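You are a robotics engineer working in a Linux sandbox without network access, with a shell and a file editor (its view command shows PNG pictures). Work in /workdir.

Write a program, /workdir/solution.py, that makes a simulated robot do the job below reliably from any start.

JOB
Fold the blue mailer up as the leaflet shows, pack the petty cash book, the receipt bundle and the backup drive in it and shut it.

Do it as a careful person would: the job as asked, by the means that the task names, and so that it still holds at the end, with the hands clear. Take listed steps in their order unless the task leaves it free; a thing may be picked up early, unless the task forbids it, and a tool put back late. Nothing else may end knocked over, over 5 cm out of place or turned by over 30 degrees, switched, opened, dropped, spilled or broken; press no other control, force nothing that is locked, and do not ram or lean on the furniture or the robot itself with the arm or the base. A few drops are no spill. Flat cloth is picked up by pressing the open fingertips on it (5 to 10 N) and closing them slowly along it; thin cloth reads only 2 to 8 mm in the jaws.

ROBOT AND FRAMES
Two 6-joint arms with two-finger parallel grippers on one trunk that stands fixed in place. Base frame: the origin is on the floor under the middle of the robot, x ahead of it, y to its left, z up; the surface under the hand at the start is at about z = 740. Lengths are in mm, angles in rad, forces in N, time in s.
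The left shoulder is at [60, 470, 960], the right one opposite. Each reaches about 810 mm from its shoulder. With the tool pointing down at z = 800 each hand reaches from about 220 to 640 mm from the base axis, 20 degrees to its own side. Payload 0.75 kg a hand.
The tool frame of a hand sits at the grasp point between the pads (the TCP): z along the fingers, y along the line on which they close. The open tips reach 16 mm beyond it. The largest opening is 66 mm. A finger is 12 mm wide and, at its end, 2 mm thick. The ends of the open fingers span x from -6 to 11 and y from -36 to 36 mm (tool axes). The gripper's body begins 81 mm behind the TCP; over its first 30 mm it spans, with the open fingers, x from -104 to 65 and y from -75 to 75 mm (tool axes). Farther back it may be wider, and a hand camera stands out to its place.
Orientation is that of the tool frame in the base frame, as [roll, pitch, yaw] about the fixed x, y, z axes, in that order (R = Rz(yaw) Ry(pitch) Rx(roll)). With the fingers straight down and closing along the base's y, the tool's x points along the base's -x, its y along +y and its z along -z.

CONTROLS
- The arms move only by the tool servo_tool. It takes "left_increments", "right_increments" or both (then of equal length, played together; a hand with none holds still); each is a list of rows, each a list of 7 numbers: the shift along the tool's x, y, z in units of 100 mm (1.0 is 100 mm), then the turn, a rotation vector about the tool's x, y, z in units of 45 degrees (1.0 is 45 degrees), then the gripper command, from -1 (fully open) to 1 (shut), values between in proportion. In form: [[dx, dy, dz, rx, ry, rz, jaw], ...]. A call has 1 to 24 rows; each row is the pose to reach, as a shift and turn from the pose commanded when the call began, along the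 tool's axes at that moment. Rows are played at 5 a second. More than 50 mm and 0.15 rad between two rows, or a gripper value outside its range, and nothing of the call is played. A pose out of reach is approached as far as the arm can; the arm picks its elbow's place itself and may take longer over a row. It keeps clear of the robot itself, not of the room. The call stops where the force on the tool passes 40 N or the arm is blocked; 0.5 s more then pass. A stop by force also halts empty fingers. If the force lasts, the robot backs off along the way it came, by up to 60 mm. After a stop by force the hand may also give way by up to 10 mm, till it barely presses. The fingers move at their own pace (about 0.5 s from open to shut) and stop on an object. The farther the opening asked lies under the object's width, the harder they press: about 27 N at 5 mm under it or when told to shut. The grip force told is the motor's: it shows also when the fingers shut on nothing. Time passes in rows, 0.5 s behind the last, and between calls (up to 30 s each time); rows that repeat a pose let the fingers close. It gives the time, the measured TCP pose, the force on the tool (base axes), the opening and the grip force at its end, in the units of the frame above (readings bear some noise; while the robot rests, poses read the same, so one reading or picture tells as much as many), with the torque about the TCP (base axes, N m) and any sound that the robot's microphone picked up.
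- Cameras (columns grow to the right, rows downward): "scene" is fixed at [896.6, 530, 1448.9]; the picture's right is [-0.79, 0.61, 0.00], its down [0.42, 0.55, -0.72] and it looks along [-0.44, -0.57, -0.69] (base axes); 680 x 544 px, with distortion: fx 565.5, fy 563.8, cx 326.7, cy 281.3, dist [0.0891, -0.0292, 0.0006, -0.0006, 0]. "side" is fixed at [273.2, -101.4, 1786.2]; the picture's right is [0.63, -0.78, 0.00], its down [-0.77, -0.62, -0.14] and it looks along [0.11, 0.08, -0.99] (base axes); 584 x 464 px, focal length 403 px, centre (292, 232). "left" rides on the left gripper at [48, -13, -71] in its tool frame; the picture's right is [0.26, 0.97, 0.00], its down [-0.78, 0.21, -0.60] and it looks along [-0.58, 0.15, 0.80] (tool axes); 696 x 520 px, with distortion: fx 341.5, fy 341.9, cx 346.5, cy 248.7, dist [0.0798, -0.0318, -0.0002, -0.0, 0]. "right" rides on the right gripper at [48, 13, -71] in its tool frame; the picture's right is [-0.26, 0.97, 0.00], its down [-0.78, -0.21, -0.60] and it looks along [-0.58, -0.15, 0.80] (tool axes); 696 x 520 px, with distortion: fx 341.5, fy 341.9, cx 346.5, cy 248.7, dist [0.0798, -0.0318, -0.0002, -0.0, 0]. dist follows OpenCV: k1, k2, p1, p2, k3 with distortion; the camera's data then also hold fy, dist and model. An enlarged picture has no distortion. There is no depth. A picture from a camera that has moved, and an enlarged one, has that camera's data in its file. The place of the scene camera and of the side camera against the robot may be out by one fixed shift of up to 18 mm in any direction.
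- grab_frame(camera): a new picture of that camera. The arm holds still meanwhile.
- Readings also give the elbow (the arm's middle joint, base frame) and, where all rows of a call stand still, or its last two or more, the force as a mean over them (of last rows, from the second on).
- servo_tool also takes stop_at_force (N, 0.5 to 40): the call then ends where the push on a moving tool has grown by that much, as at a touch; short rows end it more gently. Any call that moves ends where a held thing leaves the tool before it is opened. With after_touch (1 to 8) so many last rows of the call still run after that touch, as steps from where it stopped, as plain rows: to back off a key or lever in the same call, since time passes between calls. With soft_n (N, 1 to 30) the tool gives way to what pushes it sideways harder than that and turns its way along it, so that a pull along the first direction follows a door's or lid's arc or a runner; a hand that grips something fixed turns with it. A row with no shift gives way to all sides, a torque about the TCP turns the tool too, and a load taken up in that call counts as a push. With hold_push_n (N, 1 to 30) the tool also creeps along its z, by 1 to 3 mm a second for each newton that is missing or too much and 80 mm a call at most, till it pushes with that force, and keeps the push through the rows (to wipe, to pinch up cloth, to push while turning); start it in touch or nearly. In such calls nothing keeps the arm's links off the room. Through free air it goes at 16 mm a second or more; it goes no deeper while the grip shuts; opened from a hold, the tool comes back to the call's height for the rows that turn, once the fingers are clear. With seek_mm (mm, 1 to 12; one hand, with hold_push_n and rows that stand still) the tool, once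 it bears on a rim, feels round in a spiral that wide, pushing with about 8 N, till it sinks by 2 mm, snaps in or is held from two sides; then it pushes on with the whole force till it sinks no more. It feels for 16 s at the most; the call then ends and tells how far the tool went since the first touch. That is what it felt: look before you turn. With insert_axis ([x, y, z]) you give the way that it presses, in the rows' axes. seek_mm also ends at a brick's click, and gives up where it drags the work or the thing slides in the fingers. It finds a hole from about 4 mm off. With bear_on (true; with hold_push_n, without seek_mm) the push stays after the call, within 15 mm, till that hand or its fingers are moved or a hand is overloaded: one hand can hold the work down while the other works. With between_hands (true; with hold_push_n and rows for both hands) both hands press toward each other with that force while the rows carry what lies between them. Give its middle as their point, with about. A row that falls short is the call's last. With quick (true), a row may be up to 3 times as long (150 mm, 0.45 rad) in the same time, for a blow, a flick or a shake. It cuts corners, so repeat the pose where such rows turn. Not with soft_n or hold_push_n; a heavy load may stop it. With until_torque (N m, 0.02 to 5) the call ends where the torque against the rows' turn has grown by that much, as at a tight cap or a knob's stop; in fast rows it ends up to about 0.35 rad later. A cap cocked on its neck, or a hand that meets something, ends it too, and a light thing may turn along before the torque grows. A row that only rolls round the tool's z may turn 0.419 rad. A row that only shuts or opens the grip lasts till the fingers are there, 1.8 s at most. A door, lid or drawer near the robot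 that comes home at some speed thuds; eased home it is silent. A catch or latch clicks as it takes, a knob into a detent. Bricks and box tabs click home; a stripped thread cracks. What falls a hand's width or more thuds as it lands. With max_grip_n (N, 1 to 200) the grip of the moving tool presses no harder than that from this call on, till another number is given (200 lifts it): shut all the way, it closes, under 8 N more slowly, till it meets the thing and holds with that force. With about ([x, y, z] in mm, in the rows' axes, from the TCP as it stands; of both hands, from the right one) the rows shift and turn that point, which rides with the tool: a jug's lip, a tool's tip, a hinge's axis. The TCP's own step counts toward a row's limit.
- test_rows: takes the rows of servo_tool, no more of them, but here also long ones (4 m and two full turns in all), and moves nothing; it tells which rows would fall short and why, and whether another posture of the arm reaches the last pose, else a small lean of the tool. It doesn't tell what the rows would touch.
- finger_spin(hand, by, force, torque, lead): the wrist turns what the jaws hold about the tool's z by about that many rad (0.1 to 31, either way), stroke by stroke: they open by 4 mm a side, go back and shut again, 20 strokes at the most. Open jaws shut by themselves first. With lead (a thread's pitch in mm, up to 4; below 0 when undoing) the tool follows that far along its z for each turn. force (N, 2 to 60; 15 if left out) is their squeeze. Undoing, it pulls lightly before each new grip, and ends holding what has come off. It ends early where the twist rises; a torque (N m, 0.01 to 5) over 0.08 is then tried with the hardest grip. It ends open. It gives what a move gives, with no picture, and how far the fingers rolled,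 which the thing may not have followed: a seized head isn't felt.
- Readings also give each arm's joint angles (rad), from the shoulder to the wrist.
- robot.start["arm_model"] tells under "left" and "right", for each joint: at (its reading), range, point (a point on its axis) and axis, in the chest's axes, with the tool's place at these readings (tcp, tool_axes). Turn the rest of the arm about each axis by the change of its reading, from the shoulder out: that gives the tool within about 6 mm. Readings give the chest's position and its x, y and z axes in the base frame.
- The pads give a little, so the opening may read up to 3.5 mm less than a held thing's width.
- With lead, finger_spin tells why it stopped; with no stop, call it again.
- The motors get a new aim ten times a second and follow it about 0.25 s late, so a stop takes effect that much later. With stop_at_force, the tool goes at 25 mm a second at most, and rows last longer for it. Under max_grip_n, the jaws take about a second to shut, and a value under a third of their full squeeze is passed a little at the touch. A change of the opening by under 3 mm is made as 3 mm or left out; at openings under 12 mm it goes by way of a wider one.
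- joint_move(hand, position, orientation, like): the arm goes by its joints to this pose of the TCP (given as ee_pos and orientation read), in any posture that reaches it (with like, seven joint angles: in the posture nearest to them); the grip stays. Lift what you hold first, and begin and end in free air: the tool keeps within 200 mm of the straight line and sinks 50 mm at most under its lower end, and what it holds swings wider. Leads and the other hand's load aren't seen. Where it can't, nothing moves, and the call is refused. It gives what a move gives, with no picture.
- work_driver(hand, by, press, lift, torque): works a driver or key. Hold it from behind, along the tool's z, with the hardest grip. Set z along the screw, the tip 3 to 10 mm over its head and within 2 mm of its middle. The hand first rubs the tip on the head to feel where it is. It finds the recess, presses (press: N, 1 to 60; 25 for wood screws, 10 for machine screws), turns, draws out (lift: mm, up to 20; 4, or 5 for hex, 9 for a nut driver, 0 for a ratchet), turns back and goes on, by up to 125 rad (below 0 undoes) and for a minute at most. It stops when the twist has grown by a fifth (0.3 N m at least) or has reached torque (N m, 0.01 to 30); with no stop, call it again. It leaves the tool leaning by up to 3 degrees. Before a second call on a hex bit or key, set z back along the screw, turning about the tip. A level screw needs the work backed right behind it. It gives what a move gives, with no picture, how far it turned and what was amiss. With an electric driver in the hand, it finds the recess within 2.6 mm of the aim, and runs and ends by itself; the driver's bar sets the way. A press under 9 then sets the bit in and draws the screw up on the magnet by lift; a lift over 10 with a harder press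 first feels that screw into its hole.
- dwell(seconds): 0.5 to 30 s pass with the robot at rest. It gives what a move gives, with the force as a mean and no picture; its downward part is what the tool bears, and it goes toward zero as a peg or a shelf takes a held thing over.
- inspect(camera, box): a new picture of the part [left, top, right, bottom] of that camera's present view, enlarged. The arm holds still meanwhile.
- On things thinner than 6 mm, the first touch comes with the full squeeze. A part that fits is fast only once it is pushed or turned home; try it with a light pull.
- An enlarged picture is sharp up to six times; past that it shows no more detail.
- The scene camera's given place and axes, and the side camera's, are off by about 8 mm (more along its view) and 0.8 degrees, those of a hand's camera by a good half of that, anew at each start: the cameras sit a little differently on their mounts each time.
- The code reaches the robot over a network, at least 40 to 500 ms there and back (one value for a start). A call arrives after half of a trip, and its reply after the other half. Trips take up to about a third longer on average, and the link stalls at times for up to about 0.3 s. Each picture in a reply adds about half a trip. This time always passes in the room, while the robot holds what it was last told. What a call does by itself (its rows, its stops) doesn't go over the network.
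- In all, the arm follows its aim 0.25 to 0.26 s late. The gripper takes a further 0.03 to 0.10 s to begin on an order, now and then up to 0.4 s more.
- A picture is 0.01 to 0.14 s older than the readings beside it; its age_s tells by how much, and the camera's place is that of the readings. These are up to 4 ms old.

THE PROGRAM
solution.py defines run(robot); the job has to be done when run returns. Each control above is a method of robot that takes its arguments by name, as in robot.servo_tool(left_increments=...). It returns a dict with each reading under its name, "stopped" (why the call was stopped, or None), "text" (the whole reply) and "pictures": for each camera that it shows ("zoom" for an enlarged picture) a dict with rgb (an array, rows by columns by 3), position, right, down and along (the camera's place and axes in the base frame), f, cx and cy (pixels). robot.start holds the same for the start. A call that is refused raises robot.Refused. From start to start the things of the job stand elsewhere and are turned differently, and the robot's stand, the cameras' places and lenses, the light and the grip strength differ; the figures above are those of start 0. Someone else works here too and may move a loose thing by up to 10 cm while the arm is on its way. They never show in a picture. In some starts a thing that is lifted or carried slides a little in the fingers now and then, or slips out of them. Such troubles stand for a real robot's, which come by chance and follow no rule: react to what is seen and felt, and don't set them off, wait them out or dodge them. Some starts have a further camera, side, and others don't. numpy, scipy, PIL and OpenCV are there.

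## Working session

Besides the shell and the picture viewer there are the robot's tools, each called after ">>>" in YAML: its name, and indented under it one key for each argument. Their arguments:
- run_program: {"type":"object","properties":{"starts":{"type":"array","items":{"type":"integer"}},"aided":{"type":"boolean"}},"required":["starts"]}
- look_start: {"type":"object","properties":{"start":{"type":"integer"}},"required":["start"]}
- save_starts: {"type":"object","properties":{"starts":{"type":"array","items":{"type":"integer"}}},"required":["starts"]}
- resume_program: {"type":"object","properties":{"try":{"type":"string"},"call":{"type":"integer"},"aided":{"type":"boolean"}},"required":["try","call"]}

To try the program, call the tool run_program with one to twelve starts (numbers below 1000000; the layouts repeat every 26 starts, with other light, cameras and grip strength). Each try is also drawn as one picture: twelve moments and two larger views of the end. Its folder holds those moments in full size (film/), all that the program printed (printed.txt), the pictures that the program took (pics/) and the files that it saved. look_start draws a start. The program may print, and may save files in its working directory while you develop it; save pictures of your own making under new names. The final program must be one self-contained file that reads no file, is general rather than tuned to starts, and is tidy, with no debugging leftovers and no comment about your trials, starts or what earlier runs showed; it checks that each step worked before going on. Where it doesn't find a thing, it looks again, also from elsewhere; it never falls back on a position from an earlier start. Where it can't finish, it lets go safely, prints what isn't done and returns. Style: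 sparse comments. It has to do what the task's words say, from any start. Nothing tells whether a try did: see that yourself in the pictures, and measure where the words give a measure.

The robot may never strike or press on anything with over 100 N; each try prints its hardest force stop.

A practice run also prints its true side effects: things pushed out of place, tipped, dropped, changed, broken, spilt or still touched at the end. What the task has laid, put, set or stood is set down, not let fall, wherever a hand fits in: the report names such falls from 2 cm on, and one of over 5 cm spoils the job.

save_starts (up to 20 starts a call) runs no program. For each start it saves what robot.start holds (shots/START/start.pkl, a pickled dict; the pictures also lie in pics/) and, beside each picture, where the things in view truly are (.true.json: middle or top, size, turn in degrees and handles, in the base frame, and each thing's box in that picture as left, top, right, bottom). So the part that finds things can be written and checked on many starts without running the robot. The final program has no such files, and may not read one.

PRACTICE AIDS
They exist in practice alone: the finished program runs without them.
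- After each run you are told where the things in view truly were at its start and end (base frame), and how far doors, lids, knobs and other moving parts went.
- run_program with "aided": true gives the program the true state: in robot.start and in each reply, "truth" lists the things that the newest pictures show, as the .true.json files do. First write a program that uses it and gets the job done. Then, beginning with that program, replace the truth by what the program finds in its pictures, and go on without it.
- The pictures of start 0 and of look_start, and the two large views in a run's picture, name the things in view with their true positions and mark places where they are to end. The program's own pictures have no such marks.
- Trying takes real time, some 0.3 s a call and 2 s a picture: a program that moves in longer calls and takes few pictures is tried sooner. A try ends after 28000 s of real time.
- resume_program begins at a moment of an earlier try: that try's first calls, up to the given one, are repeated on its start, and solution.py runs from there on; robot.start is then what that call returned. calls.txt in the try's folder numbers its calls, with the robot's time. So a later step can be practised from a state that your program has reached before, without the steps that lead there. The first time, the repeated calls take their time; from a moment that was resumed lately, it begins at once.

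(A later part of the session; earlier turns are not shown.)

>>> resume_program:
  try: "054_start60"
  call: 597
  aided: true

```text
start 60: the program ran to its end; ended at 974 s after 12 calls; force stops 0; side effects: records is still touched; records left inner is still touched; picture: runs/059_start60/film.png
truly, at the start (base frame, mm): blue mailer middle [299.0, -71.0, 741.0], turned -59.0 degrees; petty cash book middle [626.0, -284.0, 748.0], turned 74.0 degrees; blue mailer inside top [302.0, -69.0, 743.0], turned -59.0 degrees; receipt bundle middle [483.0, -341.0, 748.0], turned -127.0 degrees; backup drive middle [607.0, 218.0, 748.0], turned 24.0 degrees; blue mailer left back ear middle [316.0, 96.0, 741.0], turned to 0.0 degrees (shut 90.0, open 0.0); blue mailer right inner wall middle [410.0, -258.0, 741.0], turned to 0.0 degrees (shut 90.0, open 0.0); blue mailer left lid wing middle [410.0, 138.0, 741.0], turned to 0.0 degrees (shut 90.0, open 0.0); blue mailer back wall middle [386.0, -19.0, 741.0], turned to -0.0 degrees (shut 90.0, open 0.0); blue mailer right wall top middle [391.0, -226.0, 741.0], turned to 0.0 degrees (shut 90.0, open 0.0); blue mailer left outer wall middle [226.0, 52.0, 741.0], turned to 0.0 degrees (shut 90.0, open 0.0); blue mailer lid middle [471.0, 31.0, 741.0], turned to 0.0 degrees (shut 90.0, open 0.0); blue mailer right outer wall middle [372.0, -194.0, 741.0], turned to 0.0 degrees (shut 90.0, open 0.0); blue mailer left wall top middle [207.0, 85.0, 741.0], turned to 0.0 degrees (shut 90.0, open 0.0); blue mailer right front ear middle [282.0, -238.0, 741.0], turned to -0.0 degrees (shut 90.0, open 0.0); blue mailer left inner wall middle [188.0, 117.0, 741.0], turned to 0.0 degrees (shut 90.0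, open 0.0)
truly, at the end (base frame, mm): blue mailer middle [400.0, 1.0, 741.0], turned -91.0 degrees; petty cash book middle [447.0, -470.0, 748.0], turned 60.0 degrees; blue mailer inside top [404.0, 1.0, 743.0], turned -91.0 degrees; receipt bundle middle [298.0, -479.0, 748.0], turned -145.0 degrees; backup drive middle [447.0, 422.0, 748.0], turned 36.0 degrees; blue mailer left front ear middle [365.0, 107.0, 775.0], turned to 89.5 degrees (shut 90.0, open 0.0); blue mailer left wall top middle [402.0, 107.0, 811.0], turned to 88.9 degrees (shut 90.0, open 0.0); blue mailer left outer wall middle [403.0, 110.0, 776.0], turned to 88.8 degrees (shut 90.0, open 0.0); blue mailer left inner wall middle [402.0, 90.0, 780.0], turned to 66.9 degrees (shut 90.0, open 0.0); blue mailer right inner wall middle [398.0, -100.0, 776.0], turned to 88.1 degrees (shut 90.0, open 0.0); blue mailer right front ear middle [361.0, -103.0, 775.0], turned to 89.6 degrees (shut 90.0, open 0.0); blue mailer right outer wall middle [398.0, -107.0, 776.0], turned to 89.6 degrees (shut 90.0, open 0.0); blue mailer left back ear middle [440.0, 106.0, 776.0], turned to 89.5 degrees (shut 90.0, open 0.0); blue mailer right wall top middle [398.0, -104.0, 810.0], turned to 91.3 degrees (shut 90.0, open 0.0); blue mailer right back ear middle [436.0, -105.0, 776.0], turned to 89.6 degrees (shut 90.0, open 0.0); blue mailer front wall middle [333.0, 3.0, 776.0], turned to 89.0 degrees (shut 90.0, open 0.0)
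truly, parts that move: blue mailer left back ear turns from 90 (shut) to 0 (open) degrees: 0 at the start, 0 to 92.5 on the way, 89.5 at the end; blue mailer right inner wall turns from 90 (shut) to 0 (open) degrees: 0 at the start, 0 to 88.1 on the way, 88.1 at the end; blue mailer left lid wing turns from 90 (shut) to 0 (open) degrees: 0 at the start, 0 to 0 on the way, 0 at the end; blue mailer back wall turns from 90 (shut) to 0 (open) degrees: -0 at the start, -0 to 88.1 on the way, 88.1 at the end; blue mailer right wall top turns from 90 (shut) to 0 (open) degrees: 0 at the start, 0 to 91.3 on the way, 91.3 at the end; blue mailer left outer wall turns from 90 (shut) to 0 (open) degrees: 0 at the start, 0 to 90.5 on the way, 88.8 at the end; blue mailer lid turns from 90 (shut) to 0 (open) degrees: 0 at the start, 0 to 1 on the way, 1 at the end; blue mailer right outer wall turns from 90 (shut) to 0 (open) degrees: 0 at the start, 0 to 89.6 on the way, 89.6 at the end
up [115.7  85.4] [83.3, 8.3, 41.4] [-4.  5.  6.] [ 2.  0. 22.]
settled [115.5  82.7] [85.7, 8.2, 39.5] [3. 1. 6.] [ 1.  0. 23.]
[108.  81.] [109.7  80.2] [90.4, 15.2, 36.1] [-8. 11. 10.] [ 1. -0. 21.]
[101.  78.] [104.8  77.8] [90.5, 46.2, 39.4] [-8. 15. 11.] [ 0. -2. 24.]
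[96. 72.] [96.2 73.1] [82.1, 67.1, 41.9] [-3.  4.  5.] [ 0. -1. 22.]
[94. 63.] [93.5 66.7] [83.9, 70.4, 53.4] [-4.  6.  6.] [ 0. -0. 23.]
[93. 54.] [90.5 58.3] [87.0, 75.1, 64.1] [-4.  4.  5.] [ 1. -1. 22.]
[95. 45.] [92.  49.1] [88.8, 88.7, 66.9] [-4.  3.  4.] [ 0. -1. 23.]
```

```bash
cd /workdir; ls; wc -l src/*.py; cat mk.sh; cat e23.py; cat e21.py
```

```text
__pycache__
an1.py
an2.py
bt1.py
c1.py
c2.py
c3.py
c4.py
c5.py
c6.py
c7.py
c8.py
cal.pkl
cal1.py
cal2.py
cal3.py
chk.py
cl.py
corner.py
dev.py
devjob.py
devtail.py
dry.py
dump.py
e1.py
e10.py
e11.py
e12.py
e13.py
e14.py
e15.py
e16.py
e17.py
e18.py
e19.py
e2.py
e20.py
e21.py
e22.py
e23.py
e3.py
e4.py
e5.py
e6.py
e7.py
e8.py
e9.py
ed1.py
ed2.py
foot.py
fr.py
fr2.py
fr3.py
fr4.py
fr5.py
geo.py
hh1.py
hull.py
it0.py
it1.py
it2.py
it3.py
it4.py
it5.py
it6.py
it7.py
it8.py
it9.py
ks.py
lg.py
lib0.py
locals.json
mk.sh
mont.py
ob.py
opt.py
pics
plan.py
poses.json
pr.py
runs
s1.py
s2.py
s3.py
s4.py
s5.py
s6.py
s7.py
s8.py
s9.py
shots
sim2d.py
sim3.py
solution.py
src
src_v1
src_v2
src_v3
st.py
start0
t1.py
t2.py
t3.py
t4.py
t5.py
tint.py
tk.py
tk2.py
tk3.py
tmp
vis0.py
x_common.py
  141 src/a_core.py
   91 src/b_box.py
   88 src/c_view.py
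  109 src/d_err.py
  266 src/e_rig.py
  189 src/f_track.py
   76 src/f_xitems.py
   59 src/g_cal.py
  830 src/h_job.py
   13 src/z_run.py
 1862 total
#!/bin/bash
cat src/[a-y]_*.py "$@" devtail.py > solution.py; python3 -m py_compile solution.py
def experiment(robot):
    job=DevJob.resume(robot,'054_start60/ck_priedL.pkl'); job.limit=3000
    rig=job.rig; rig.sync('left'); rig.adrift.add('left'); rig.jaw['left']=OPEN; job.angles.update(outerL=43,topL=12,innerL=18); job.place=job.place; rig.clicks=0
    DZ=0; s=1; h='left'; way=np.array(STAND_UP+BREAK_TOP,float); way[5:9,1]+=DZ
    def tell(tag):
        r=rig.now; T=inv(job.ground())@rig.pose(h); w=rig.width(h); p=max([apply(T,TIP+Y*k*w/2) for k in (1,-1)],key=lambda x:x[2]); tr={t['name']:t for t in r.get('truth') or []}
        print(tag,p[1:],[tr.get(f'blue mailer {h} {k}',{}).get('now') for k in ('outer wall','wall top','inner wall')],rig.force(h).round(),rig.force('right').round())
    rig.swing({h: job.jaws(s, np.add(way[0], (49, 60, 0, 0)))})
    rig.go(h, *job.jaws(s, way[0]), step=15)
    rig.go(h, *job.jaws(s, *way[1:6]), step=6); tell('up')
    rig.settle(h,tries=3); tell('settled')
    for w in way[6:]:
        rig.go(h,*job.jaws(s,w),step=4); tell(w[:2])
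def experiment(robot):
    job=DevJob(robot); job.noside=int(robot.start['left_ee_pos'][0]*10)%3==0; job.play()
```

```bash
cd /workdir; cat src/h_job.py | head -520
```

```text
# ---------------------------------------------------------------- the job

FIRST_PLACE, WORK_PLACE = vec(325, 10, 3), vec(405, 0, 0)
LETTER = {1: 'L', -1: 'R'}
SQUEEZES = (2, 3.5, 5, 2, 3.5, 6.5)
# fingertip place, heading, tilt, spin: for looking at the mailer (in its frame) and at the table (in the base frame)
VANTAGE = {'front': ((-47, 285, 190), -80, 25, -80), 'middle': ((50, 285, 190), -100, 25, -100),
           'back': ((133, 285, 190), -80, 25, -80), 'high': ((-86, 201, 287), -52, 37, -52)}
LOOKOUTS = [((255, 430, 990), 0, 0, 0), ((430, 300, 990), 0, 12, 0), ((330, 135, 1000), -90, 8, 0)]
# the leading fingertip's ways round a side flap: v, z, tilt of the tool, gap of the jaws
STAND_UP = [(180, 36, 52, 0), (150, 42, 52, 0), (130, 56, 52, 0), (122, 68, 50, 0), (126, 90, 48, 16), (116, 82, 48, 20)]
BREAK_TOP = [(108, 81, 47, 26), (101, 78, 45, 32), (96, 72, 40, 36), (94, 63, 34, 38), (93, 54, 26, 36), (95, 45, 22, 36)]
GATHER_CURLED = [(138, 78, 55, 58), (112, 86, 48, 58), (87, 88, 42, 56), (62, 80, 28, 52), (62, 62, 13, 47), (64, 48, 4, 46),
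                 (69, 35, 0, 46)]


def within_reach(s, point, spin=None):
    """A fingertip pose at a point of the base frame, leaning from the shoulder as far as the reach asks."""
    dx, dy = point[:2] - vec(60, 470 * s)
    heading = np.degrees(np.arctan2(dy, dx))
    tilt = np.interp(np.hypot(dx, dy), [525, 620, 700, 750], [6, 23, 40, 55])
    R = attitude(heading, tilt, heading if spin is None else spin)
    return frame(R, point - R @ TIP)


def polar(r, angle, behind=0.0):
    """A point `r` along a panel that stands at `angle`, and `behind` its middle plane: (along the flat, off it)."""
    return vec(r * cosd(angle) + behind * sind(angle), r * sind(angle) - behind * cosd(angle))


def leaned(T, degrees):
    """The pose swung about the jaws' line at the fingertips, which draws the gripper's body back."""
    R = turn(Y, -degrees)
    return T @ frame(R, TIP - R @ TIP)


def leaning(du, dv):
    """Heading and tilt of fingers that go that far along u and v for each mm down."""
    return np.degrees([np.arctan2(dv, du), np.arctan(np.hypot(du, dv))])


def stages(a, b, step):
    return np.linspace(a, b, max(1, int(np.ceil(abs(b - a) / step))) + 1)


class Bench:
    """What is known of the mailer and the things, and the ways of looking, holding and backing off."""

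    def __init__(self, robot):
        self.rig = Rig(robot)
        self.place = None
        self.angles = dict.fromkeys(CREASES, 0.0)
        self.doubts = {}
        self.locked = set()
        self.items = {}
        self.holding = {}
        self.vantage = {}
        self.troubled = False

    # ---- poses in the box's frame, given for the left hand and mirrored for the right

    def ground(self, place=None):
        x, y, yaw = self.place if place is None else place
        return frame(turn(Z, yaw), (x, y, TABLE))

    def at(self, s, point, heading, tilt, spin, finger=0.0):
        """Tool pose with `point` at the fingertips' middle, or `finger` mm from it along the jaws' line."""
        return self.ground() @ hand_pose(s, vec(*point), heading, tilt, spin) @ frame(None, (0, -s * finger, 0))

    def clamp(self, s, panel, angles, point, slant, flipped=False):
        """Tool pose with the jaws across a flap at a point of the flat blank; `slant` turns the fingers toward +u."""
        z, y = vec(sind(slant), -s * cosd(slant), 0), Z * s * (1 if flipped else -1)
        R = np.c_[np.cross(y, z), y, z]
        F = panel_frames(shift(self.ground(), Z * 2.1), {**self.angles, **angles})[panel]
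        return F @ frame(R, vec(point[0], s * point[1], 0) - R @ TIP)

    def near(self, s, spin=-45):
        return self.at(s, (-50, 205, 140), -90, 15, spin)

    def stand_by(self, *sides, vantage='front'):
        self.rig.swing({HAND[s]: [(self.at(s, *VANTAGE[vantage]), OPEN)] for s in sides})
        self.vantage.update(dict.fromkeys(sides, vantage))

    def look_out(self, hands, n=0):
        self.rig.swing({h: [(hand_pose(SIDE[h], *LOOKOUTS[n]), OPEN)] for h in hands})

    # ---- looking

    def expect(self, spread=15, **angles):
        self.angles.update(angles)
        self.doubts.update(dict.fromkeys(angles, spread))

    def views(self):
        frames = panel_frames(on_table(*self.place), self.angles)
        points = np.vstack([apply(frames[name], np.pad(p[3], ((0, 0), (0, 1)))) for name, p in PANELS.items()])
        points = np.vstack([points + d for d in block((-35, 35), (-35, 35), (0, 35))])
        return [self.rig.zoom(c, points) for c in self.rig.fixed] + [self.rig.look(h) for h in HANDS]

    def observe(self):
        """Finds the mailer's place and angles; where that is unclear, the free hands look from elsewhere too."""
        rig, views = self.rig, self.views()
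        state = np.r_[self.place, [self.angles[name] for name in CREASES]]
        spreads = np.r_[3, 3, 1, [0.1 if name in self.locked else self.doubts.get(name, 2 + 2 * (abs(self.angles[name]) > 3))
                                  for name in CREASES]]
        needed = np.r_[40, [4 * (name in self.doubts and name[:3] != 'top') for name in CREASES]]
        free = [s for s in (1, -1) if s not in self.holding]
        others = [v for v in ('high', 'middle', 'front') if v != self.vantage.get(free[0])]
        for vantage in (*others[:2], None):
            best, found, shown = track(views, state, spreads)
            if found[0] < 0.45 * shown[0]:
                views += [rig.look(c) for c in rig.fixed]
                best, found, shown = track(views, state, spreads, far=True)
                state[:3] = best[:3]
            self.place, clear = best[:3], found >= np.maximum(needed, 0.45 * shown * (needed > 0))
            if clear.all() or not vantage:
                break
            with suppress(Failed):
                self.stand_by(*free, vantage=vantage)
            views += [rig.look(HAND[s]) for s in free]
        if found[0] < 0.3 * shown[0]:
            raise Failed('the mailer was not seen clearly')
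        self.angles.update(zip(CREASES, best[3:]))
        self.doubts = {}

    def locate(self, names):
        """Finds things on the table, from one lookout after the other; gives those that were not found."""
        rig, close, far = self.rig, [], []
        for n in range(len(LOOKOUTS) + 1):
            close += [rig.look(h) for h in HANDS]
            far += [rig.look(c) for c in rig.fixed]
            found = {name: best_of(find_item(name, views, (500, 0), (300, 620)) for views in (close + far, close))
                     for name in names}
            self.items.update({name: place for name, (score, place) in found.items() if score > 0.51})
            names = [name for name in names if found[name][0] < (0.57 if n < len(LOOKOUTS) else 0.51)]
            if not names or n == len(LOOKOUTS):
                return names
            self.look_out(HANDS, n)

    def find(self, *names):
        missing = self.locate(names)
        if missing:
            raise Failed(f'the {missing[0]} was not found')

    # ---- trying and backing off

    def see_to(self, what, done, action, settings):
        """Acts with one setting after the other, until the pictures show that it has worked."""
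        for setting in settings:
            if done():
                return
            try:
                action(setting)
            except Failed as trouble:
                print(f'Trouble with {what}: {trouble}')
                self.recover()
            self.observe()
        if not done():
            raise Failed(f'{what} did not succeed')

    def recover(self):
        self.troubled = True
        self.doubts = {**{name: 20 for name in CREASES if name not in self.locked and abs(self.angles[name]) > 3}, **self.doubts}
        for _ in range(3):
            self.back_off()
            with suppress(Failed):
                return self.stand_by(1, -1)

    def back_off(self):
        """Frees the card and draws the hands back the way that their fingers point."""
        rig = self.rig
        for s in sorted((1, -1), key=lambda s: s in self.holding):
            h = HAND[s]
            with suppress(Failed):
                rig.relax(h)
                gripping = rig.jaw[h] > jaw_for(30) and rig.width(h) > 0.8
                rig.grip(h, jaw_for(rig.width(h) + 30) if gripping else rig.jaw[h])
                if s in self.holding:
                    self.lift_off([h], 20)
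            with suppress(Failed):
                rig.go(h, rig.pose(h) @ frame(None, -65 * Z), step=15)
            with suppress(Failed):
                rig.go(h, shift(rig.pose(h), Z * max(TABLE + 140 - rig.tip(h)[2], 10)), step=20)
        self.holding = {}

    # ---- pressing and dragging

    def press_on(self, poses, force):
        """Sets shut fingertips down from just above and bears on what lies under them."""
        self.rig.move({h: [shift(T, Z * 13)] for h, T in poses.items()})
        self.rig.move({h: [T] for h, T in poses.items()}, step=3)
        self.rig.press({h: -force * Z for h in poses})

    def lift_off(self, hands, height):
        rig = self.rig
        rig.relax(*hands)
        rig.move({h: [shift(rig.goal[h], Z * z) for z in (4, 12, height)] for h in hands}, step=25)

    def drag(self, paths, force, step):
        self.rig.swing({h: [(shift(path[0], Z * 70), SHUT)] for h, path in paths.items()})
        self.press_on({h: path[0] for h, path in paths.items()}, force)
        self.rig.move({h: path[1:] for h, path in paths.items()}, step=step)
        self.lift_off(list(paths), 70)

    def hold(self, s, point, angles, force):
        """One fingertip holds the blank down while the other hand works."""
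        if self.holding.get(s) != point:
            self.let_go()
            h, T = HAND[s], self.at(s, (*point, 1), *angles)
            self.rig.swing({h: [(self.near(s, np.clip(angles[2], -150, 60)), SHUT), shift(T, Z * 95)]})
            self.holding[s] = point
            self.press_on({h: T}, force)
            self.observe()

    def let_go(self, vantage='front'):
        for s in list(self.holding):
            self.lift_off([HAND[s]], 110)
            self.stand_by(s, vantage=vantage)
            del self.holding[s]


class Job(Bench):

    def get_ready(self):
        self.place = calibrate(self.rig)
        self.clear_table()

    def clear_table(self):
        """Slides the three things aside, within easy reach and out of the blank's way."""
        self.find(*THINGS)
        spots = {}
        for s in (1, -1):
            names = sorted((n for n in THINGS if s * (self.items[n][1] - self.place[1]) > 0), key=lambda n: self.items[n][0])
            for name, x in zip(names, (285, 435, 560)[len(names) == 1:]):
                spots[name] = s, vec(x, np.clip(0.75 * self.place[1] + 470 * s, -480, 480))
        for _ in range(8):
            paths, names = {}, []
            for name, (s, spot) in spots.items():
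                here = self.items[name][:2]
                if HAND[s] not in paths and np.linalg.norm(here - spot) > 35:
                    via = spot + (20, -120 * s) if here[0] > 480 and s * (spot[1] - here[1]) > 150 else (here + spot) / 2
                    points = np.vstack([np.linspace(here, via, 4), np.linspace(via, spot, 4)[1:]])
                    paths[HAND[s]] = [within_reach(s, vec(*p, TABLE + THICK - 1)) for p in points]
                    names.append(name)
            if not paths:
                return
            try:
                self.drag(paths, 4, 12)
            except Failed as trouble:
                print(f'Trouble with sliding things aside: {trouble}')
                self.back_off()
            self.look_out(paths)
            self.find(*THINGS)
        raise Failed('the things could not be slid aside')

    def shift_blank(self, target, limits, point, spin):
        def slide(_):
            self.let_go()
            places = np.linspace(self.place, target + np.clip(target - self.place, (-3, -7, -3), (3, 7, 3)), 5)
            self.drag({HAND[s]: [within_reach(s, apply(self.ground(p), (point[0], s * point[1], 1)), p[2] + s * spin)
                                 for p in places] for s in (1, -1)}, 7, 7)
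            self.place = target
            self.stand_by(1, -1)
        self.see_to('sliding the blank into place', lambda: np.linalg.norm((self.place - target) / limits) < 1, slide, range(5))

    def keep_in_place(self):
        """Slides the mailer back by its flat side flaps where it has wandered; more exactly after trouble."""
        if max(self.angles['outerL'], self.angles['outerR']) < 8:
            self.shift_blank(WORK_PLACE, (11, 15, 4) if self.troubled else (16, 24, 6.5), (-15, 160), -140)
        self.troubled = False

    # ---- getting a flap off the table

    def pry(self, s, u, root, length, end, squeeze):
        """Lifts a flap by a light pressure on its edge, so that its crease keeps it off the table."""
        def tip(r, z):
            return self.at(s, (u, root + r + 6, z), -90, 7, 0, 33)
        rig, h = self.rig, HAND[s]
        inward = -1.15 * s * (squeeze - 2) * self.ground()[:3, 1]
        rig.swing({h: [(tip(length, 75), OPEN)]})
        rig.go(h, tip(length, 10))
        rig.settle(h, tries=2)
        rig.go(h, tip(length, -2), step=2)
        table = rig.pose(h)[2, 3] - tip(length, 0)[2, 3]
        rig.relax(h, lift=0.1)
        rig.grip(h, SHUT, 2)
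        rig.go(h, tip(length, table - 2), step=2)
        rig.press({h: inward - 6 * Z}, rows=1)
        if squeeze > 2:
            rig.grip(h, SHUT, squeeze)
        self.note('squeezed', h)
        rig.load[h] = inward
        rig.go(h, *[tip(*(polar(length, a) + (0, table))) for a in stages(0, end, 7)], step=3)
        self.note('pried', h)
        rig.wait(4)
        rig.grip(h, OPEN)
        rig.load[h] = np.zeros(3)
        rig.go(h, shift(rig.goal[h], Z * 30))

    def catch(self, h, T, angle):
        """Slides the lower open finger under a flap that stands at `angle` and shuts the jaws on it."""
        rig, above = self.rig, shift(T, Z * np.clip(60 * sind(angle) - 10, 0, 6))
        outside = shift(above, -45 * unit(T[:3, 2] * (1, 1, 0)))
        rig.swing({h: [(shift(outside, Z * 70), OPEN)]})
        rig.go(h, outside, step=20)
        rig.settle(h, tries=3)
        rig.go(h, above, step=6)
        rig.go(h, (above, jaw_for(45)), (T, jaw_for(16)))
        rig.grip(h, SHUT)
        self.note('caught', h)
        if rig.width(h) < 0.8:
            raise Failed('the jaws missed the flap')

    def slip_off(self, *hands):
        rig = self.rig
        rig.move({h: [(rig.goal[h], jaw_for(34))] * 2 + [rig.goal[h] @ frame(None, -70 * Z)] for h in hands}, step=20)

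    # ---- front and back walls

    def pry_wing(self, squeeze):
        self.hold(-1, (185, 45), (-50, 22, -60), 22)
        self.pry(1, 208, 97, 60.5, 36 if self.angles['wingL'] < 6 else 44, squeeze)
        self.expect(wingL=max(self.angles['wingL'], 12))
        self.stand_by(1, vantage='back')

    def start_back_wall(self, enough):
        def grip(wall, wing):
            return self.clamp(1, 'wingL', {'back': wall, 'lid': 0, 'wingL': wing}, (185, 135), slant, flipped=True)
        rig, begin = self.rig, self.angles['back'] * (self.angles['back'] > 8)
        if not begin:
            self.shift_blank(FIRST_PLACE, (11, 18, 7.5), (100, 135), -15)
        self.see_to('lifting a wing', lambda: self.angles['wingL'] > enough or begin, self.pry_wing, (5, 3.5, 6.5, 2, 5))
        self.hold(-1, (-28, 65), (-35, 13, -90), 20)
        for slant in (-15, -11, -7, -3):
            if rig.reaches('left', shift(grip(begin, 44), vec(12, 45, 70))):
                break
        rig.swing({'left': [self.at(1, (170, 210, 120), -100, 25, -100)]})
        self.catch('left', grip(begin, 44), self.angles['wingL'] + begin)
        rig.go('left', *[grip(a, 44 - 0.35 * a) for a in stages(begin, 112, 8)], step=10)
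        rig.wait(5)
        self.note('top', 'left')
        rig.go('left', *[grip(a, 5) for a in stages(112, 68, 8)], step=14)
        self.slip_off('left')
        self.expect(back=52, wingL=16)
        self.stand_by(1)
        self.let_go()

    def hold_middle(self):
        self.hold(-1, (24, 40), (-90, 22, 100), 24)

    def pry_ear(self, squeeze):
        self.keep_in_place()
        self.hold_middle()
        self.pry(1, -96, 105, 62.5, 45, squeeze)
        self.expect(earFL=20)
        self.stand_by(1)

    def start_front_wall(self, enough):
        def grip(wall, ear):
            return self.clamp(1, 'earFL', {'front': wall, 'earFL': ear}, (-103, 143), 15)
        begin = self.angles['front'] * (self.angles['front'] > 8)
        self.see_to('lifting an ear', lambda: self.angles['earFL'] > enough or begin, self.pry_ear, SQUEEZES)
        self.hold_middle()
        self.catch('left', grip(begin, 44), self.angles['earFL'] + begin)
        self.rig.go('left', *[grip(a, 44 + 0.18 * a) for a in stages(begin, 64, 8)], step=10)
        self.rig.wait(4)
        self.note('top', 'left')
        self.rig.go('left', grip(52, 48), grip(42, 42), step=14)
        self.slip_off('left')
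        self.expect(front=35, earFL=32)
        self.stand_by(1)

    def flatten_ear(self, end):
        def tip(a, above=3):
            F = panel_frames(frame(None, Z * 2.1), {**self.angles, 'earFL': a})['earFL']
            return self.at(1, apply(F, (-104, 153, above)), -90, 12, -20)
        rig = self.rig
        self.hold_middle()
        rig.swing({'left': [(shift(tip(40), Z * 70), SHUT)]})
        rig.go('left', tip(self.angles['earFL'], 14), tip(end), step=8)
        rig.wait(4)
        self.note('flat', 'left')
        rig.go('left', shift(tip(10), Z * 70), step=20)
        self.expect(earFL=8, front=self.angles['front'] - 7)
        self.stand_by(1)

    def crease_front_wall(self, end):
        def tip(a):
            lean, below = np.interp(a, [14, 45, 100, 150], [6, 12, 5, 0]), np.interp(a, [14, 60], [14, 11])
            r, z = polar(68.7, a, 1.4) - (below * np.tan(np.radians(lean + 4)) + np.interp(a, [25, 60], [4, 0]), below)
            if a > 70:
                r, z = polar(57, a, 2)
            return self.at(1, (-66.5 - r, 38, z + 2), *leaning(*np.tan(np.radians([lean, -15]))), 90, 33)
        rig = self.rig
        self.keep_in_place()
        self.hold_middle()
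        rig.press({'right': -13 * Z}, rows=2)  # an ear may lever the floor up on its way over the side flap
        begin = min(self.angles['front'], 75)
        outside = shift(tip(begin), -11 * self.ground()[:3, 0])
        rig.swing({'left': [(self.near(1, 30), OPEN), shift(outside, Z * 60)]})
        rig.go('left', outside, step=15)
        rig.go('left', *[tip(a) for a in stages(begin, end, 14)], step=7)
        rig.settle('left', tries=1)
        rig.wait(5)
        self.note('front held', 'left')
        rig.go('left', *[tip(a) for a in stages(end, 76, 20)], shift(tip(76), Z * 60), step=15)
        self.expect(front=88, earFL=-22, earFR=-22)
        rig.swing({'left': [self.near(1)]})
        self.stand_by(1, vantage='middle')

    def push_back_wall(self, s, end, seconds):
        def rod(a, v=84):
            behind, *angles = (np.interp(a, [100, 150], ends) for ends in ((6, 2.5), (-100, -135), (65, 36), (-100, -90)))
            u, z = polar(76, a, behind)
            return self.at(s, (66.5 + u, v, z + 2), *angles)
        rig, h, begin = self.rig, HAND[s], np.interp(self.angles['back'], [0, 55, 70, 80], [-8, 47, 54, 64])
        rig.swing({h: [(self.at(s, (20, 250, 140), -100, 40, -100), SHUT), shift(rod(begin, 220), Z * 50)]})
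        rig.go(h, rod(begin, 190), rod(begin, 120))
        rig.go(h, rod(begin), *[rod(a) for a in stages(begin, end, 11)[1:]], step=7)
        if seconds:
            rig.settle(h, tries=2)
            rig.wait(seconds)
        self.note('back held', h)
        rig.go(h, *[rod(a) for a in stages(end, 74, 15)], rod(74, 215), step=15)
        self.expect(back=88)
        self.stand_by(s)

    def crease_back_wall(self, end):
        self.keep_in_place()
        self.hold(-1, (-20, 160), (-90, 40, -120), 20)
        self.push_back_wall(1, end, 5)
        self.expect(earBL=-20, earBR=-20, wingL=18)

    def raise_walls(self):
        angles = self.angles
        self.observe()
        self.see_to('lifting the back wall', lambda: angles['back'] > 38, self.start_back_wall, (7.5, 11, 11, 7.5))
        self.shift_blank(WORK_PLACE, (11, 15, 5), (-10, 140), -75)
        self.mark('pose2')
        self.see_to('lifting the front wall', lambda: angles['front'] > 22, self.start_front_wall, (12, 18, 18, 12))
        self.see_to('flattening an ear', lambda: angles['earFL'] < 16, self.flatten_ear, (-12, -16, -20))
        self.mark('frontstart')
        self.see_to('folding the front wall', lambda: angles['front'] > 84, self.crease_front_wall, (155, 157, 160, 165))
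        self.mark('front')
        self.see_to('folding the back wall', lambda: angles['back'] > 85, self.crease_back_wall, (156, 160, 164, 168))

    # ---- ears and side walls

    def hold_floor(self, s):
        self.hold(s, (-12, 55), (-90, 10, -180), 20)

    def crease_ear(self, s, k, end):
        """Pushes a front (k = -1) or back (k = 1) ear round into the box."""
        def tip(a):
            v, u = polar(52, a, 5)
            if k < 0:
                angles = np.interp(a, [-20, 15, 35, 80], [-84, -76, -76, -88]), 47, np.interp(a, [-20, 15], [-80, -60])
            else:
                angles = np.interp(a, [0, 55, 105, 143], [-110, -88, -88, -75]), 54, np.interp(a, [105, 143], [0, 10])
            return self.at(s, (k * (66.5 - u), 105 + v, 25), *angles)
        rig, h, name = self.rig, HAND[s], 'ear' + 'FB'[k > 0] + LETTER[s]
        self.keep_in_place()
        self.hold_floor(-s)
        ear = min(self.angles[name], 70)
        begin = ear - (20 + 0.7 * max(88 - self.angles['back'], 0) if k > 0 else 26)
        entry = tip(begin)
        if k < 0 and ear < 25:  # from the front, so that the finger's flank passes the ear's end
            u, v, _ = apply(panel_frames(np.eye(4), self.angles)[name], (-110, s * 167.5, 0))
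            entry, begin = self.at(s, (u - 28, s * v - 14, 25), -87, 47, -85), ear + 12
        outside = entry @ frame(None, (-45 if k > 0 else -25) * Z)
        rig.swing({h: [(shift(outside, Z * 60), SHUT)]})
        rig.go(h, outside, entry)
        rig.go(h, *[tip(a) for a in stages(begin, end, 15)], step=7)
        rig.settle(h, tries=1)
        rig.wait(5)
        self.note(name + ' held', h)
        rig.go(h, *[tip(a) for a in stages(end, 70, 20)], tip(70) @ frame(None, -70 * Z), step=15)
        self.expect(**{name: 86})
        self.stand_by(s)

    def fold_ears(self, sides=(1, -1)):
        for s in sides:
            for k in (-1, 1):
                self.see_to('folding an ear', lambda: self.angles['ear' + 'FB'[k > 0] + LETTER[s]] > 78,
                            lambda end: self.crease_ear(s, k, end), (148, 155, 160))

    def square_walls(self, s):
        """Nudges both walls upright: where they lean out, the ears stand too high for the side wall to roll over."""
        def tip(u, z=58):
            return self.at(s, (u, 50, z), -90, 10, 0)
        rig, h = self.rig, HAND[s]
        self.hold_floor(-s)
        self.push_back_wall(s, 91, 0)
        rig.swing({h: [(tip(-102, 105), SHUT)]})
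        rig.go(h, tip(-102))
        rig.go(h, tip(-88), tip(-73), step=5)
        self.note('front nudged', h)
        rig.go(h, tip(-98), tip(-98, 105), step=15)
        self.expect(6, front=88)
        self.stand_by(s)

    def side_angles(self, s):
        return [self.angles[name + LETTER[s]] for name in ('outer', 'top', 'inner')]

    def pry_side(self, s, squeeze):
        self.hold_floor(-s)
        self.pry(s, -12, 184.2, 67.3, 55, squeeze)
        self.expect(20, **{'top' + LETTER[s]: 12, 'inner' + LETTER[s]: 12})
        self.stand_by(s)

    def side_lean(self, s):
        return 16 - np.clip(0.55 * s * self.place[2], 0, 4.5)  # keeps the wrist from passing straight

    def raise_outer(self, s, end):
        """Clamps the lifted end of a side flap and draws the outer wall up by it."""
        def grip(a):
            bend = np.interp(a, [0, 75], [22, 13])
            return self.clamp(s, 'inner' + k, {'outer' + k: a, 'top' + k: bend, 'inner' + k: bend}, (-22, 222), self.side_lean(s))
        rig, h, k = self.rig, HAND[s], LETTER[s]
```

```bash
cd /workdir; sed -n 520,830p src/h_job.py; cat src/z_run.py
```

```text
        rig, h, k = self.rig, HAND[s], LETTER[s]
        self.see_to('lifting a side flap', lambda: sum(self.side_angles(s)) > 15, lambda force: self.pry_side(s, force), SQUEEZES)
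        self.mark('pried' + k)
        self.hold_floor(-s)
        angles = self.side_angles(s)
        begin = angles[0] * (angles[0] > 8)
        self.catch(h, grip(begin), sum(angles))
        self.expect(30, **{'outer' + k: 44, 'top' + k: 17, 'inner' + k: 17})
        rig.go(h, *[grip(a) for a in stages(begin, end, 8)], step=10)
        rig.wait(4)
        self.note('outer held', *HANDS)
        rig.go(h, *[grip(a) for a in stages(end, 46, 10)], step=14)
        self.slip_off(h)
        self.stand_by(s)

    def jaws(self, s, *way, shut=False):
        return [(leaned(self.at(s, (-22, v, z), -90, tilt, 0, -gap / 2), self.side_lean(s)), SHUT if shut else jaw_for(gap))
                for v, z, tilt, gap in way]

    def curl_side(self, s):
        """The leading fingertip curls the side flap over the ears, until it hangs between the jaws."""
        rig, h, fresh = self.rig, HAND[s], sum(self.side_angles(s)[1:]) < 65
        way = STAND_UP if fresh else GATHER_CURLED
        rig.swing({h: self.jaws(s, np.add(way[0], (49, 60, 0, 0)))})
        rig.go(h, *self.jaws(s, way[0]), step=15)
        rig.go(h, *self.jaws(s, *way[1:]), step=6)
        if fresh:  # only a push just above the wall's narrow top bends both of its creases
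            rig.settle(h, tries=3)
            self.note('stood up', h)
            rig.go(h, *self.jaws(s, *BREAK_TOP), step=4)
            rig.wait(3.5)
            self.note('top held', h)
            rig.go(h, *self.jaws(s, (77, 53, 16, 46), (64, 54, 8, 60), (60, 52, 4, 62), (68, 36, 0, 55)), step=6)

    def roll_side(self, s):
        """Curls the flap, pinches it and rocks its tabs into their slots."""
        rig, h, names = self.rig, HAND[s], [name + LETTER[s] for name in ('outer', 'top', 'inner')]
        self.hold_floor(-s)
        self.doubts.update(dict.fromkeys(names, 50))
        self.curl_side(s)
        rig.go(h, *self.jaws(s, (77, 22, -2, 47), (80, 7, -2, 44)), step=6)
        self.angles.update(dict.fromkeys(names, 90))
        self.note('roll', h)
        rig.go(h, *self.jaws(s, (81, 9, -3, 36), (83, 12, -3, 31), (102, 12, -3, 0), (104, 13, 0, 0), *[(105, 15, 2, 0)] * 2), step=3)
        self.note('pinched', h)
        for tilt, outward, down in ((-8, 3, 10), (-13, 6, 15)):
            if rig.clicks < 2:
                rig.press({h: s * outward * self.ground()[:3, 1] - down * Z}, rows=2)
                rig.go(h, *self.jaws(s, *[(100.5, 14 + tilt / 4, tilt, 5.5 - tilt)] * 3, shut=True), step=3)
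                self.note('rocked', h)
        rig.press({h: -6 * Z}, rows=2)  # with no load at all the hand would lift the box
        rig.grip(h, jaw_for(rig.width(h) + 16))
        rig.load[h] = np.zeros(3)
        rig.go(h, *self.jaws(s, (88, 20, 0, 34), (88, 100, 0, 34)), step=15)
        self.stand_by(s)

    def press_side(self, s):
        self.hold_floor(-s)
        h, T = HAND[s], leaned(self.at(s, (-5, 103, 73), -90, 0, 0), 25)
        self.rig.swing({h: [(shift(T, Z * 50), SHUT)]})
        self.press_on({h: T}, 24)
        self.note('pressed', h)
        self.rig.relax(h)
        self.rig.grip(h, jaw_for(26))  # the tips may have slipped astride the wall
        self.lift_off([h], 50)
        self.expect(50, **{name + LETTER[s]: 90 for name in ('outer', 'top', 'inner')})
        self.stand_by(s)

    def raise_side(self, s, again):
        self.keep_in_place()
        self.fold_ears([s])
        self.hold_floor(-s)
        with suppress(Failed):
            self.see_to('squaring the walls', lambda: min(self.angles['front'], self.angles['back']) > 86 or again,
                        self.square_walls, [s])
        self.see_to('flattening a wing', lambda: self.angles['wing' + LETTER[s]] < 7,
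                    lambda end: self.turn_wings([s], end, -2), (-18, -24, -30))
        self.see_to('raising an outer wall', lambda: self.side_angles(s)[0] > 33, lambda end: self.raise_outer(s, end),
                    (78, 82, 86))
        self.mark('raised' + LETTER[s])

    def fold_side(self, s):
        def standing():
            outer, top, inner = self.side_angles(s)
            return outer > 80 and top + inner > 160

        def attempt(n):
            if not standing():
                rig.clicks = 0
                self.raise_side(s, n)
            if rig.clicks < 2:
                self.roll_side(s)
                self.observe()
            if standing():
                self.press_side(s)
                pressed.append(n)
        rig, pressed = self.rig, []
        self.see_to('rolling a side wall in', lambda: pressed and standing() and rig.clicks >= 2, attempt, range(5))
        self.locked |= {name + LETTER[s] for name in ('earF', 'earB', 'outer', 'top', 'inner')}
        if {'outerL', 'outerR'} <= self.locked:
            self.locked |= {'front', 'back'}
        self.angles.update(dict.fromkeys(self.locked, 90.0))

    # ---- packing

    def take(self, name, s):
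        """Grips a thing across its width and lifts it a little; gives the pose in which it was gripped."""
        def grasp(z, spin=None):
            x, y, yaw = self.items[name]
            return hand_pose(s, vec(x, s * y, TABLE + z), 0, 0, wrap((s * yaw if spin is None else spin) + 45, 180) - 45)
        rig, h, looks = self.rig, HAND[s], [(0, None)]
        for spin, back in ((None, 30), (None, 130), (130, 130), (45, 130), (-40, 130)):  # a lamp's glare hides it from some sides
            with suppress(Failed):
                rig.swing({h: [(grasp(115, spin) @ frame(None, back * X), OPEN)]})
                looks.append(find_item(name, [rig.look(h)], self.items[name][:2], (30, 30)))
            if looks[-1][0] >= 0.5:
                break
        score, place = best_of(looks)
        if score < 0.42:
            raise Failed(f'the {name} is not where it was')
        self.items[name] = place
        rig.swing({h: [grasp(60)]})
        rig.go(h, grasp(28))
        rig.settle(h)
        rig.go(h, grasp(4), step=6)
        rig.grip(h, SHUT, 20)
        self.note('gripped', h)
        if not self.carries(h):
            rig.grip(h, OPEN)
            raise Failed(f'the jaws missed the {name}')
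        rig.go(h, grasp(30), step=10)
        return grasp(4)

    def carries(self, h):
        return 45 < self.rig.width(h) < 61

    def put_in(self, name, again):
        """Lays a thing on those in the box; tells whether it is in there."""
        def over(z, v=12):
            return self.at(s, (np.interp(z, [40, 62], [-9, -22]), v, z), 0, 0, -90)
        if again and self.in_box(name):
            return True
        s = 1 if self.items[name][1] > self.place[1] else -1
        rig, h, floor = self.rig, HAND[s], CARD + THINGS.index(name) * THICK + 4
        origin = self.take(name, s)
        try:
            rig.swing({h: [over(30, 260), over(100, 200)]})
            if not self.carries(h):
                raise Failed(f'the {name} slipped')
            rig.go(h, over(100), over(62), over(floor + 14), step=22)
            rig.settle(h, within=2, tries=1)
            rig.go(h, over(floor - 2), step=4)
        except Failed:
            if self.carries(h):
                rig.go(h, shift(rig.pose(h), Z * (TABLE + 110 - rig.tip(h)[2])))
                rig.swing({h: [over(110, 260), shift(origin, Z * 30)]})
                rig.go(h, origin, step=6)
            rig.grip(h, OPEN)
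            raise
        self.note('set', h)
        set_down = self.carries(h)
        rig.grip(h, jaw_for(64))
        rig.go(h, over(max(floor + 14, 40)), over(62), over(100), over(115, 150), step=22)
        self.stand_by(s)
        return set_down

    def in_box(self, name):
        """Looks for a thing that has moved or slipped: on the table, and then among those in the box."""
        if not self.locate([name]):
            return np.all(np.abs(apply(inv(self.ground()), (*self.items[name][:2], TABLE))[:2]) < (HALF_U, HALF_V))
        top = TABLE + CARD + THICK * (THINGS.index(name) + 1)
        if find_item(name, [self.rig.look(c) for c in (*self.rig.fixed, *HANDS)], self.place[:2], (45, 75), top)[0] < 0.33:
            raise Failed(f'the {name} was not found')
        return True

    def pack(self, name):
        results = [False]
        self.let_go()
        self.see_to(f'packing the {name}', lambda: results[-1], lambda n: results.append(self.put_in(name, n)), range(5))

    # ---- the lid

    def turn_wings(self, sides, end, rest):
        """Clamps lid wings, holds them at `end` until the creases have set, and lets go at `rest`."""
        def grip(s, a):
            return self.clamp(s, 'wing' + LETTER[s], {'wing' + LETTER[s]: a}, (220, 137), -53)
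        rig, hands = self.rig, [HAND[s] for s in sides]
        if any(s in self.holding for s in sides):
            self.let_go()
        begin = {s: self.angles['wing' + LETTER[s]] for s in sides}
        rig.swing({HAND[s]: [(shift(self.near(s), Z * 60), jaw_for(50)), grip(s, begin[s]) @ frame(None, -70 * Z)] for s in sides})
        rig.move({HAND[s]: [grip(s, begin[s]), (grip(s, begin[s]), SHUT), grip(s, begin[s])] for s in sides}, step=15)
        self.note('wings', *hands)
        count = len(stages(begin[sides[0]], end, 9))
        rig.move({HAND[s]: [grip(s, a) for a in np.linspace(begin[s], end, count)] for s in sides}, step=12)
        rig.wait(4)
        self.note('wings held', *hands)
        rig.move({HAND[s]: [grip(s, a) for a in stages(end, rest, 12)] for s in sides}, step=15)
        self.slip_off(*hands)
        self.expect(**{'wing' + LETTER[s]: rest for s in sides})
        self.stand_by(*sides)

    def crease_wings(self, end):
        """Pinches each wing against the lid."""
        def jaws(s, a, out=0):
            v, u = polar(45, a, 2)
            gap = (u + 2) / 0.95 + np.interp(a, [50, 90, 110], [16, 4, 0]) if a > 50 else 54
            lean = (lid[0] - 66.5) * 1.0
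            return self.at(s, (66.5 + lean - u, 97 + v + out, lid[2]), -108, 65, -108, -gap / 2), jaw_for(gap)
        rig, sides = self.rig, (1, -1)
        lid = apply(panel_frames(frame(None, Z * 2.1), self.angles)['lid'], (214, 0, 0))
        begin = min(self.angles['wingL'], self.angles['wingR'], 85) - 12
        rig.swing({HAND[s]: [jaws(s, begin, 70)] for s in sides})
        rig.move({HAND[s]: [jaws(s, begin, 10)] for s in sides})
        rig.move({HAND[s]: [jaws(s, a) for a in stages(begin, end, 12)] for s in sides}, step=5)
        rig.wait(6)
        self.note('wings pinched', *HANDS)
        rig.move({HAND[s]: [jaws(s, a) for a in stages(end, 80, 20)] + [jaws(s, 80, 100)] for s in sides}, step=12)
        self.expect(wingL=93, wingR=93)
        self.stand_by(1, -1, vantage='high')

    def fold_wings(self):
        def short(enough):
            return [s for s in (1, -1) if self.angles['wing' + LETTER[s]] < enough]
        self.see_to('turning the wings', lambda: not short(38), lambda _: self.turn_wings(short(38), 92, 54), range(3))
        self.mark('wings0')
        self.see_to('folding the wings', lambda: not short(86), self.crease_wings, (157, 162, 166))

    def hold_wall(self):
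        """The right hand lays both open fingertips on its side wall, clear of the lid."""
        if not self.holding:
            T = self.at(-1, (0, 106, 76), -90, 70, -90)
            self.rig.swing({'right': [(shift(T, self.ground()[:3, :3] @ vec(0, -25, 50)), OPEN)]})
            self.rig.go('right', shift(T, Z * 13))
            self.rig.settle('right', tries=3)
            self.holding[-1] = (0, 106)
            self.press_on({'right': T}, 13)
            self.observe()

    def fold_tuck(self, end):
        def grip(a):
            return self.clamp(1, 'tuck', {'lid': self.angles['lid'] - min(self.lid_angle(), 0), 'tuck': a}, (310, 50), -60)
        self.hold_wall()
        rig, begin = self.rig, self.angles['tuck']
        rig.swing({'left': [(shift(self.near(1), Z * 170), OPEN), grip(begin) @ frame(None, -60 * Z)]})
        rig.go('left', grip(begin), (grip(begin), SHUT), grip(begin), step=15)
        self.note('tuck gripped', 'left')
        rig.go('left', *[grip(a) for a in stages(begin, end, 9)], step=12)
        rig.wait(4)
        self.note('tuck held', *HANDS)
        rig.go('left', *[grip(a) for a in stages(end, 0.58 * end, 12)], step=15)
        self.slip_off('left')
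        self.expect(tuck=0.58 * end)
        self.stand_by(1, vantage='high')

    def lid_angle(self):
        return self.angles['back'] + self.angles['lid'] - 90

    def shut_lid(self, force):
        """One finger steers the tuck flap in behind the front wall while the other presses the lid down."""
        def astride(lid, tuck, above=0):
            z, u = polar(LID, lid) + polar(40, lid + tuck, 1.4)
            lean = np.interp(lid, [30, 65], [0, 22])
            gap = np.clip((40 * sind(tuck) + 1.4) / cosd(lid - lean), np.interp(lid, [20, 45], [64, 44]), 64)
            angles = leaning(np.tan(np.radians(lean)), np.interp(lid, [0, 45], [-0.8, -0.1]))
            return self.at(1, (66.5 - u, 5, 70.2 + z + above), *angles, -90, -gap / 2), jaw_for(gap)

        def on_lid(lid, r=100, lean=0, above=0):
            z, u = polar(r, lid, 1.4)
            return self.at(1, (66.5 - u, 5, 70.2 + z + above), *leaning(np.tan(np.radians(lean)), -0.1), -90, 33), OPEN
        rig = self.rig
        self.hold_wall()
        lid, tuck = self.lid_angle(), self.angles['tuck']
        if lid < 66:
            over, jaw = astride(lid, tuck, 45)
            rig.swing({'left': [(shift(over, Y * 130), jaw), over]})
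            rig.go('left', astride(lid, tuck, 12))
            way = [(lid + t * (55 - lid), np.interp(t, [0, 0.55, 0.82, 1], [tuck + 4, max(tuck + 4, 76), 92, 112]))
                   for t in np.linspace(0, 1, 12)]
            rig.go('left', *[astride(*p) for p in way], step=6)
            rig.settle('left', tries=1)
            self.note('tuck over', *HANDS)
            rig.go('left', astride(60, 113), astride(65, 113), astride(70, 110), step=3)
            self.note('tuck in', *HANDS)
            rig.go('left', on_lid(70, 86, 14), step=4)
            lid = 71
        else:
            rig.swing({'left': [on_lid(lid, above=60)]})
            rig.go('left', on_lid(lid, above=12))
        rig.go('left', *[on_lid(a) for a in stages(lid, 91, 5)], step=4)
        self.note('down', *HANDS)
        rig.press({'left': -force * Z})
        rig.wait(5)
        self.note('pressed', 'left')
        self.lift_off(['left'], 80)
        self.expect(30, lid=90)
        self.angles['tuck'] = 90
        self.stand_by(1, vantage='high')
        self.let_go('high')

    def close(self):
        self.see_to('folding the tuck flap', lambda: self.angles['tuck'] > 45, self.fold_tuck, (100, 108, 115))
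        self.mark('tuck')
        self.see_to('shutting the lid', lambda: self.lid_angle() > 86, self.shut_lid, (12, 16, 20, 20))

    def steps(self):
        return [('making room', self.get_ready), ('raising the front and back walls', self.raise_walls),
                ('folding the ears in', self.fold_ears), ('rolling the right side in', lambda: self.fold_side(-1)),
                ('rolling the left side in', lambda: self.fold_side(1)),
                *[(f'packing the {name}', lambda name=name: self.pack(name)) for name in THINGS],
                ('folding the wings', self.fold_wings), ('shutting the lid', self.close)]


def run(robot):
    job = Job(robot)
    steps = job.steps()
    for n, (_, step) in enumerate(steps):
        try:
            step()
        except Failed as trouble:
            job.back_off()
            print(f'Stopped: {trouble}. Not done: ' + ', '.join(what for what, _ in steps[n:]) + '.')
            return
    print('The mailer is folded, packed and shut.')
```

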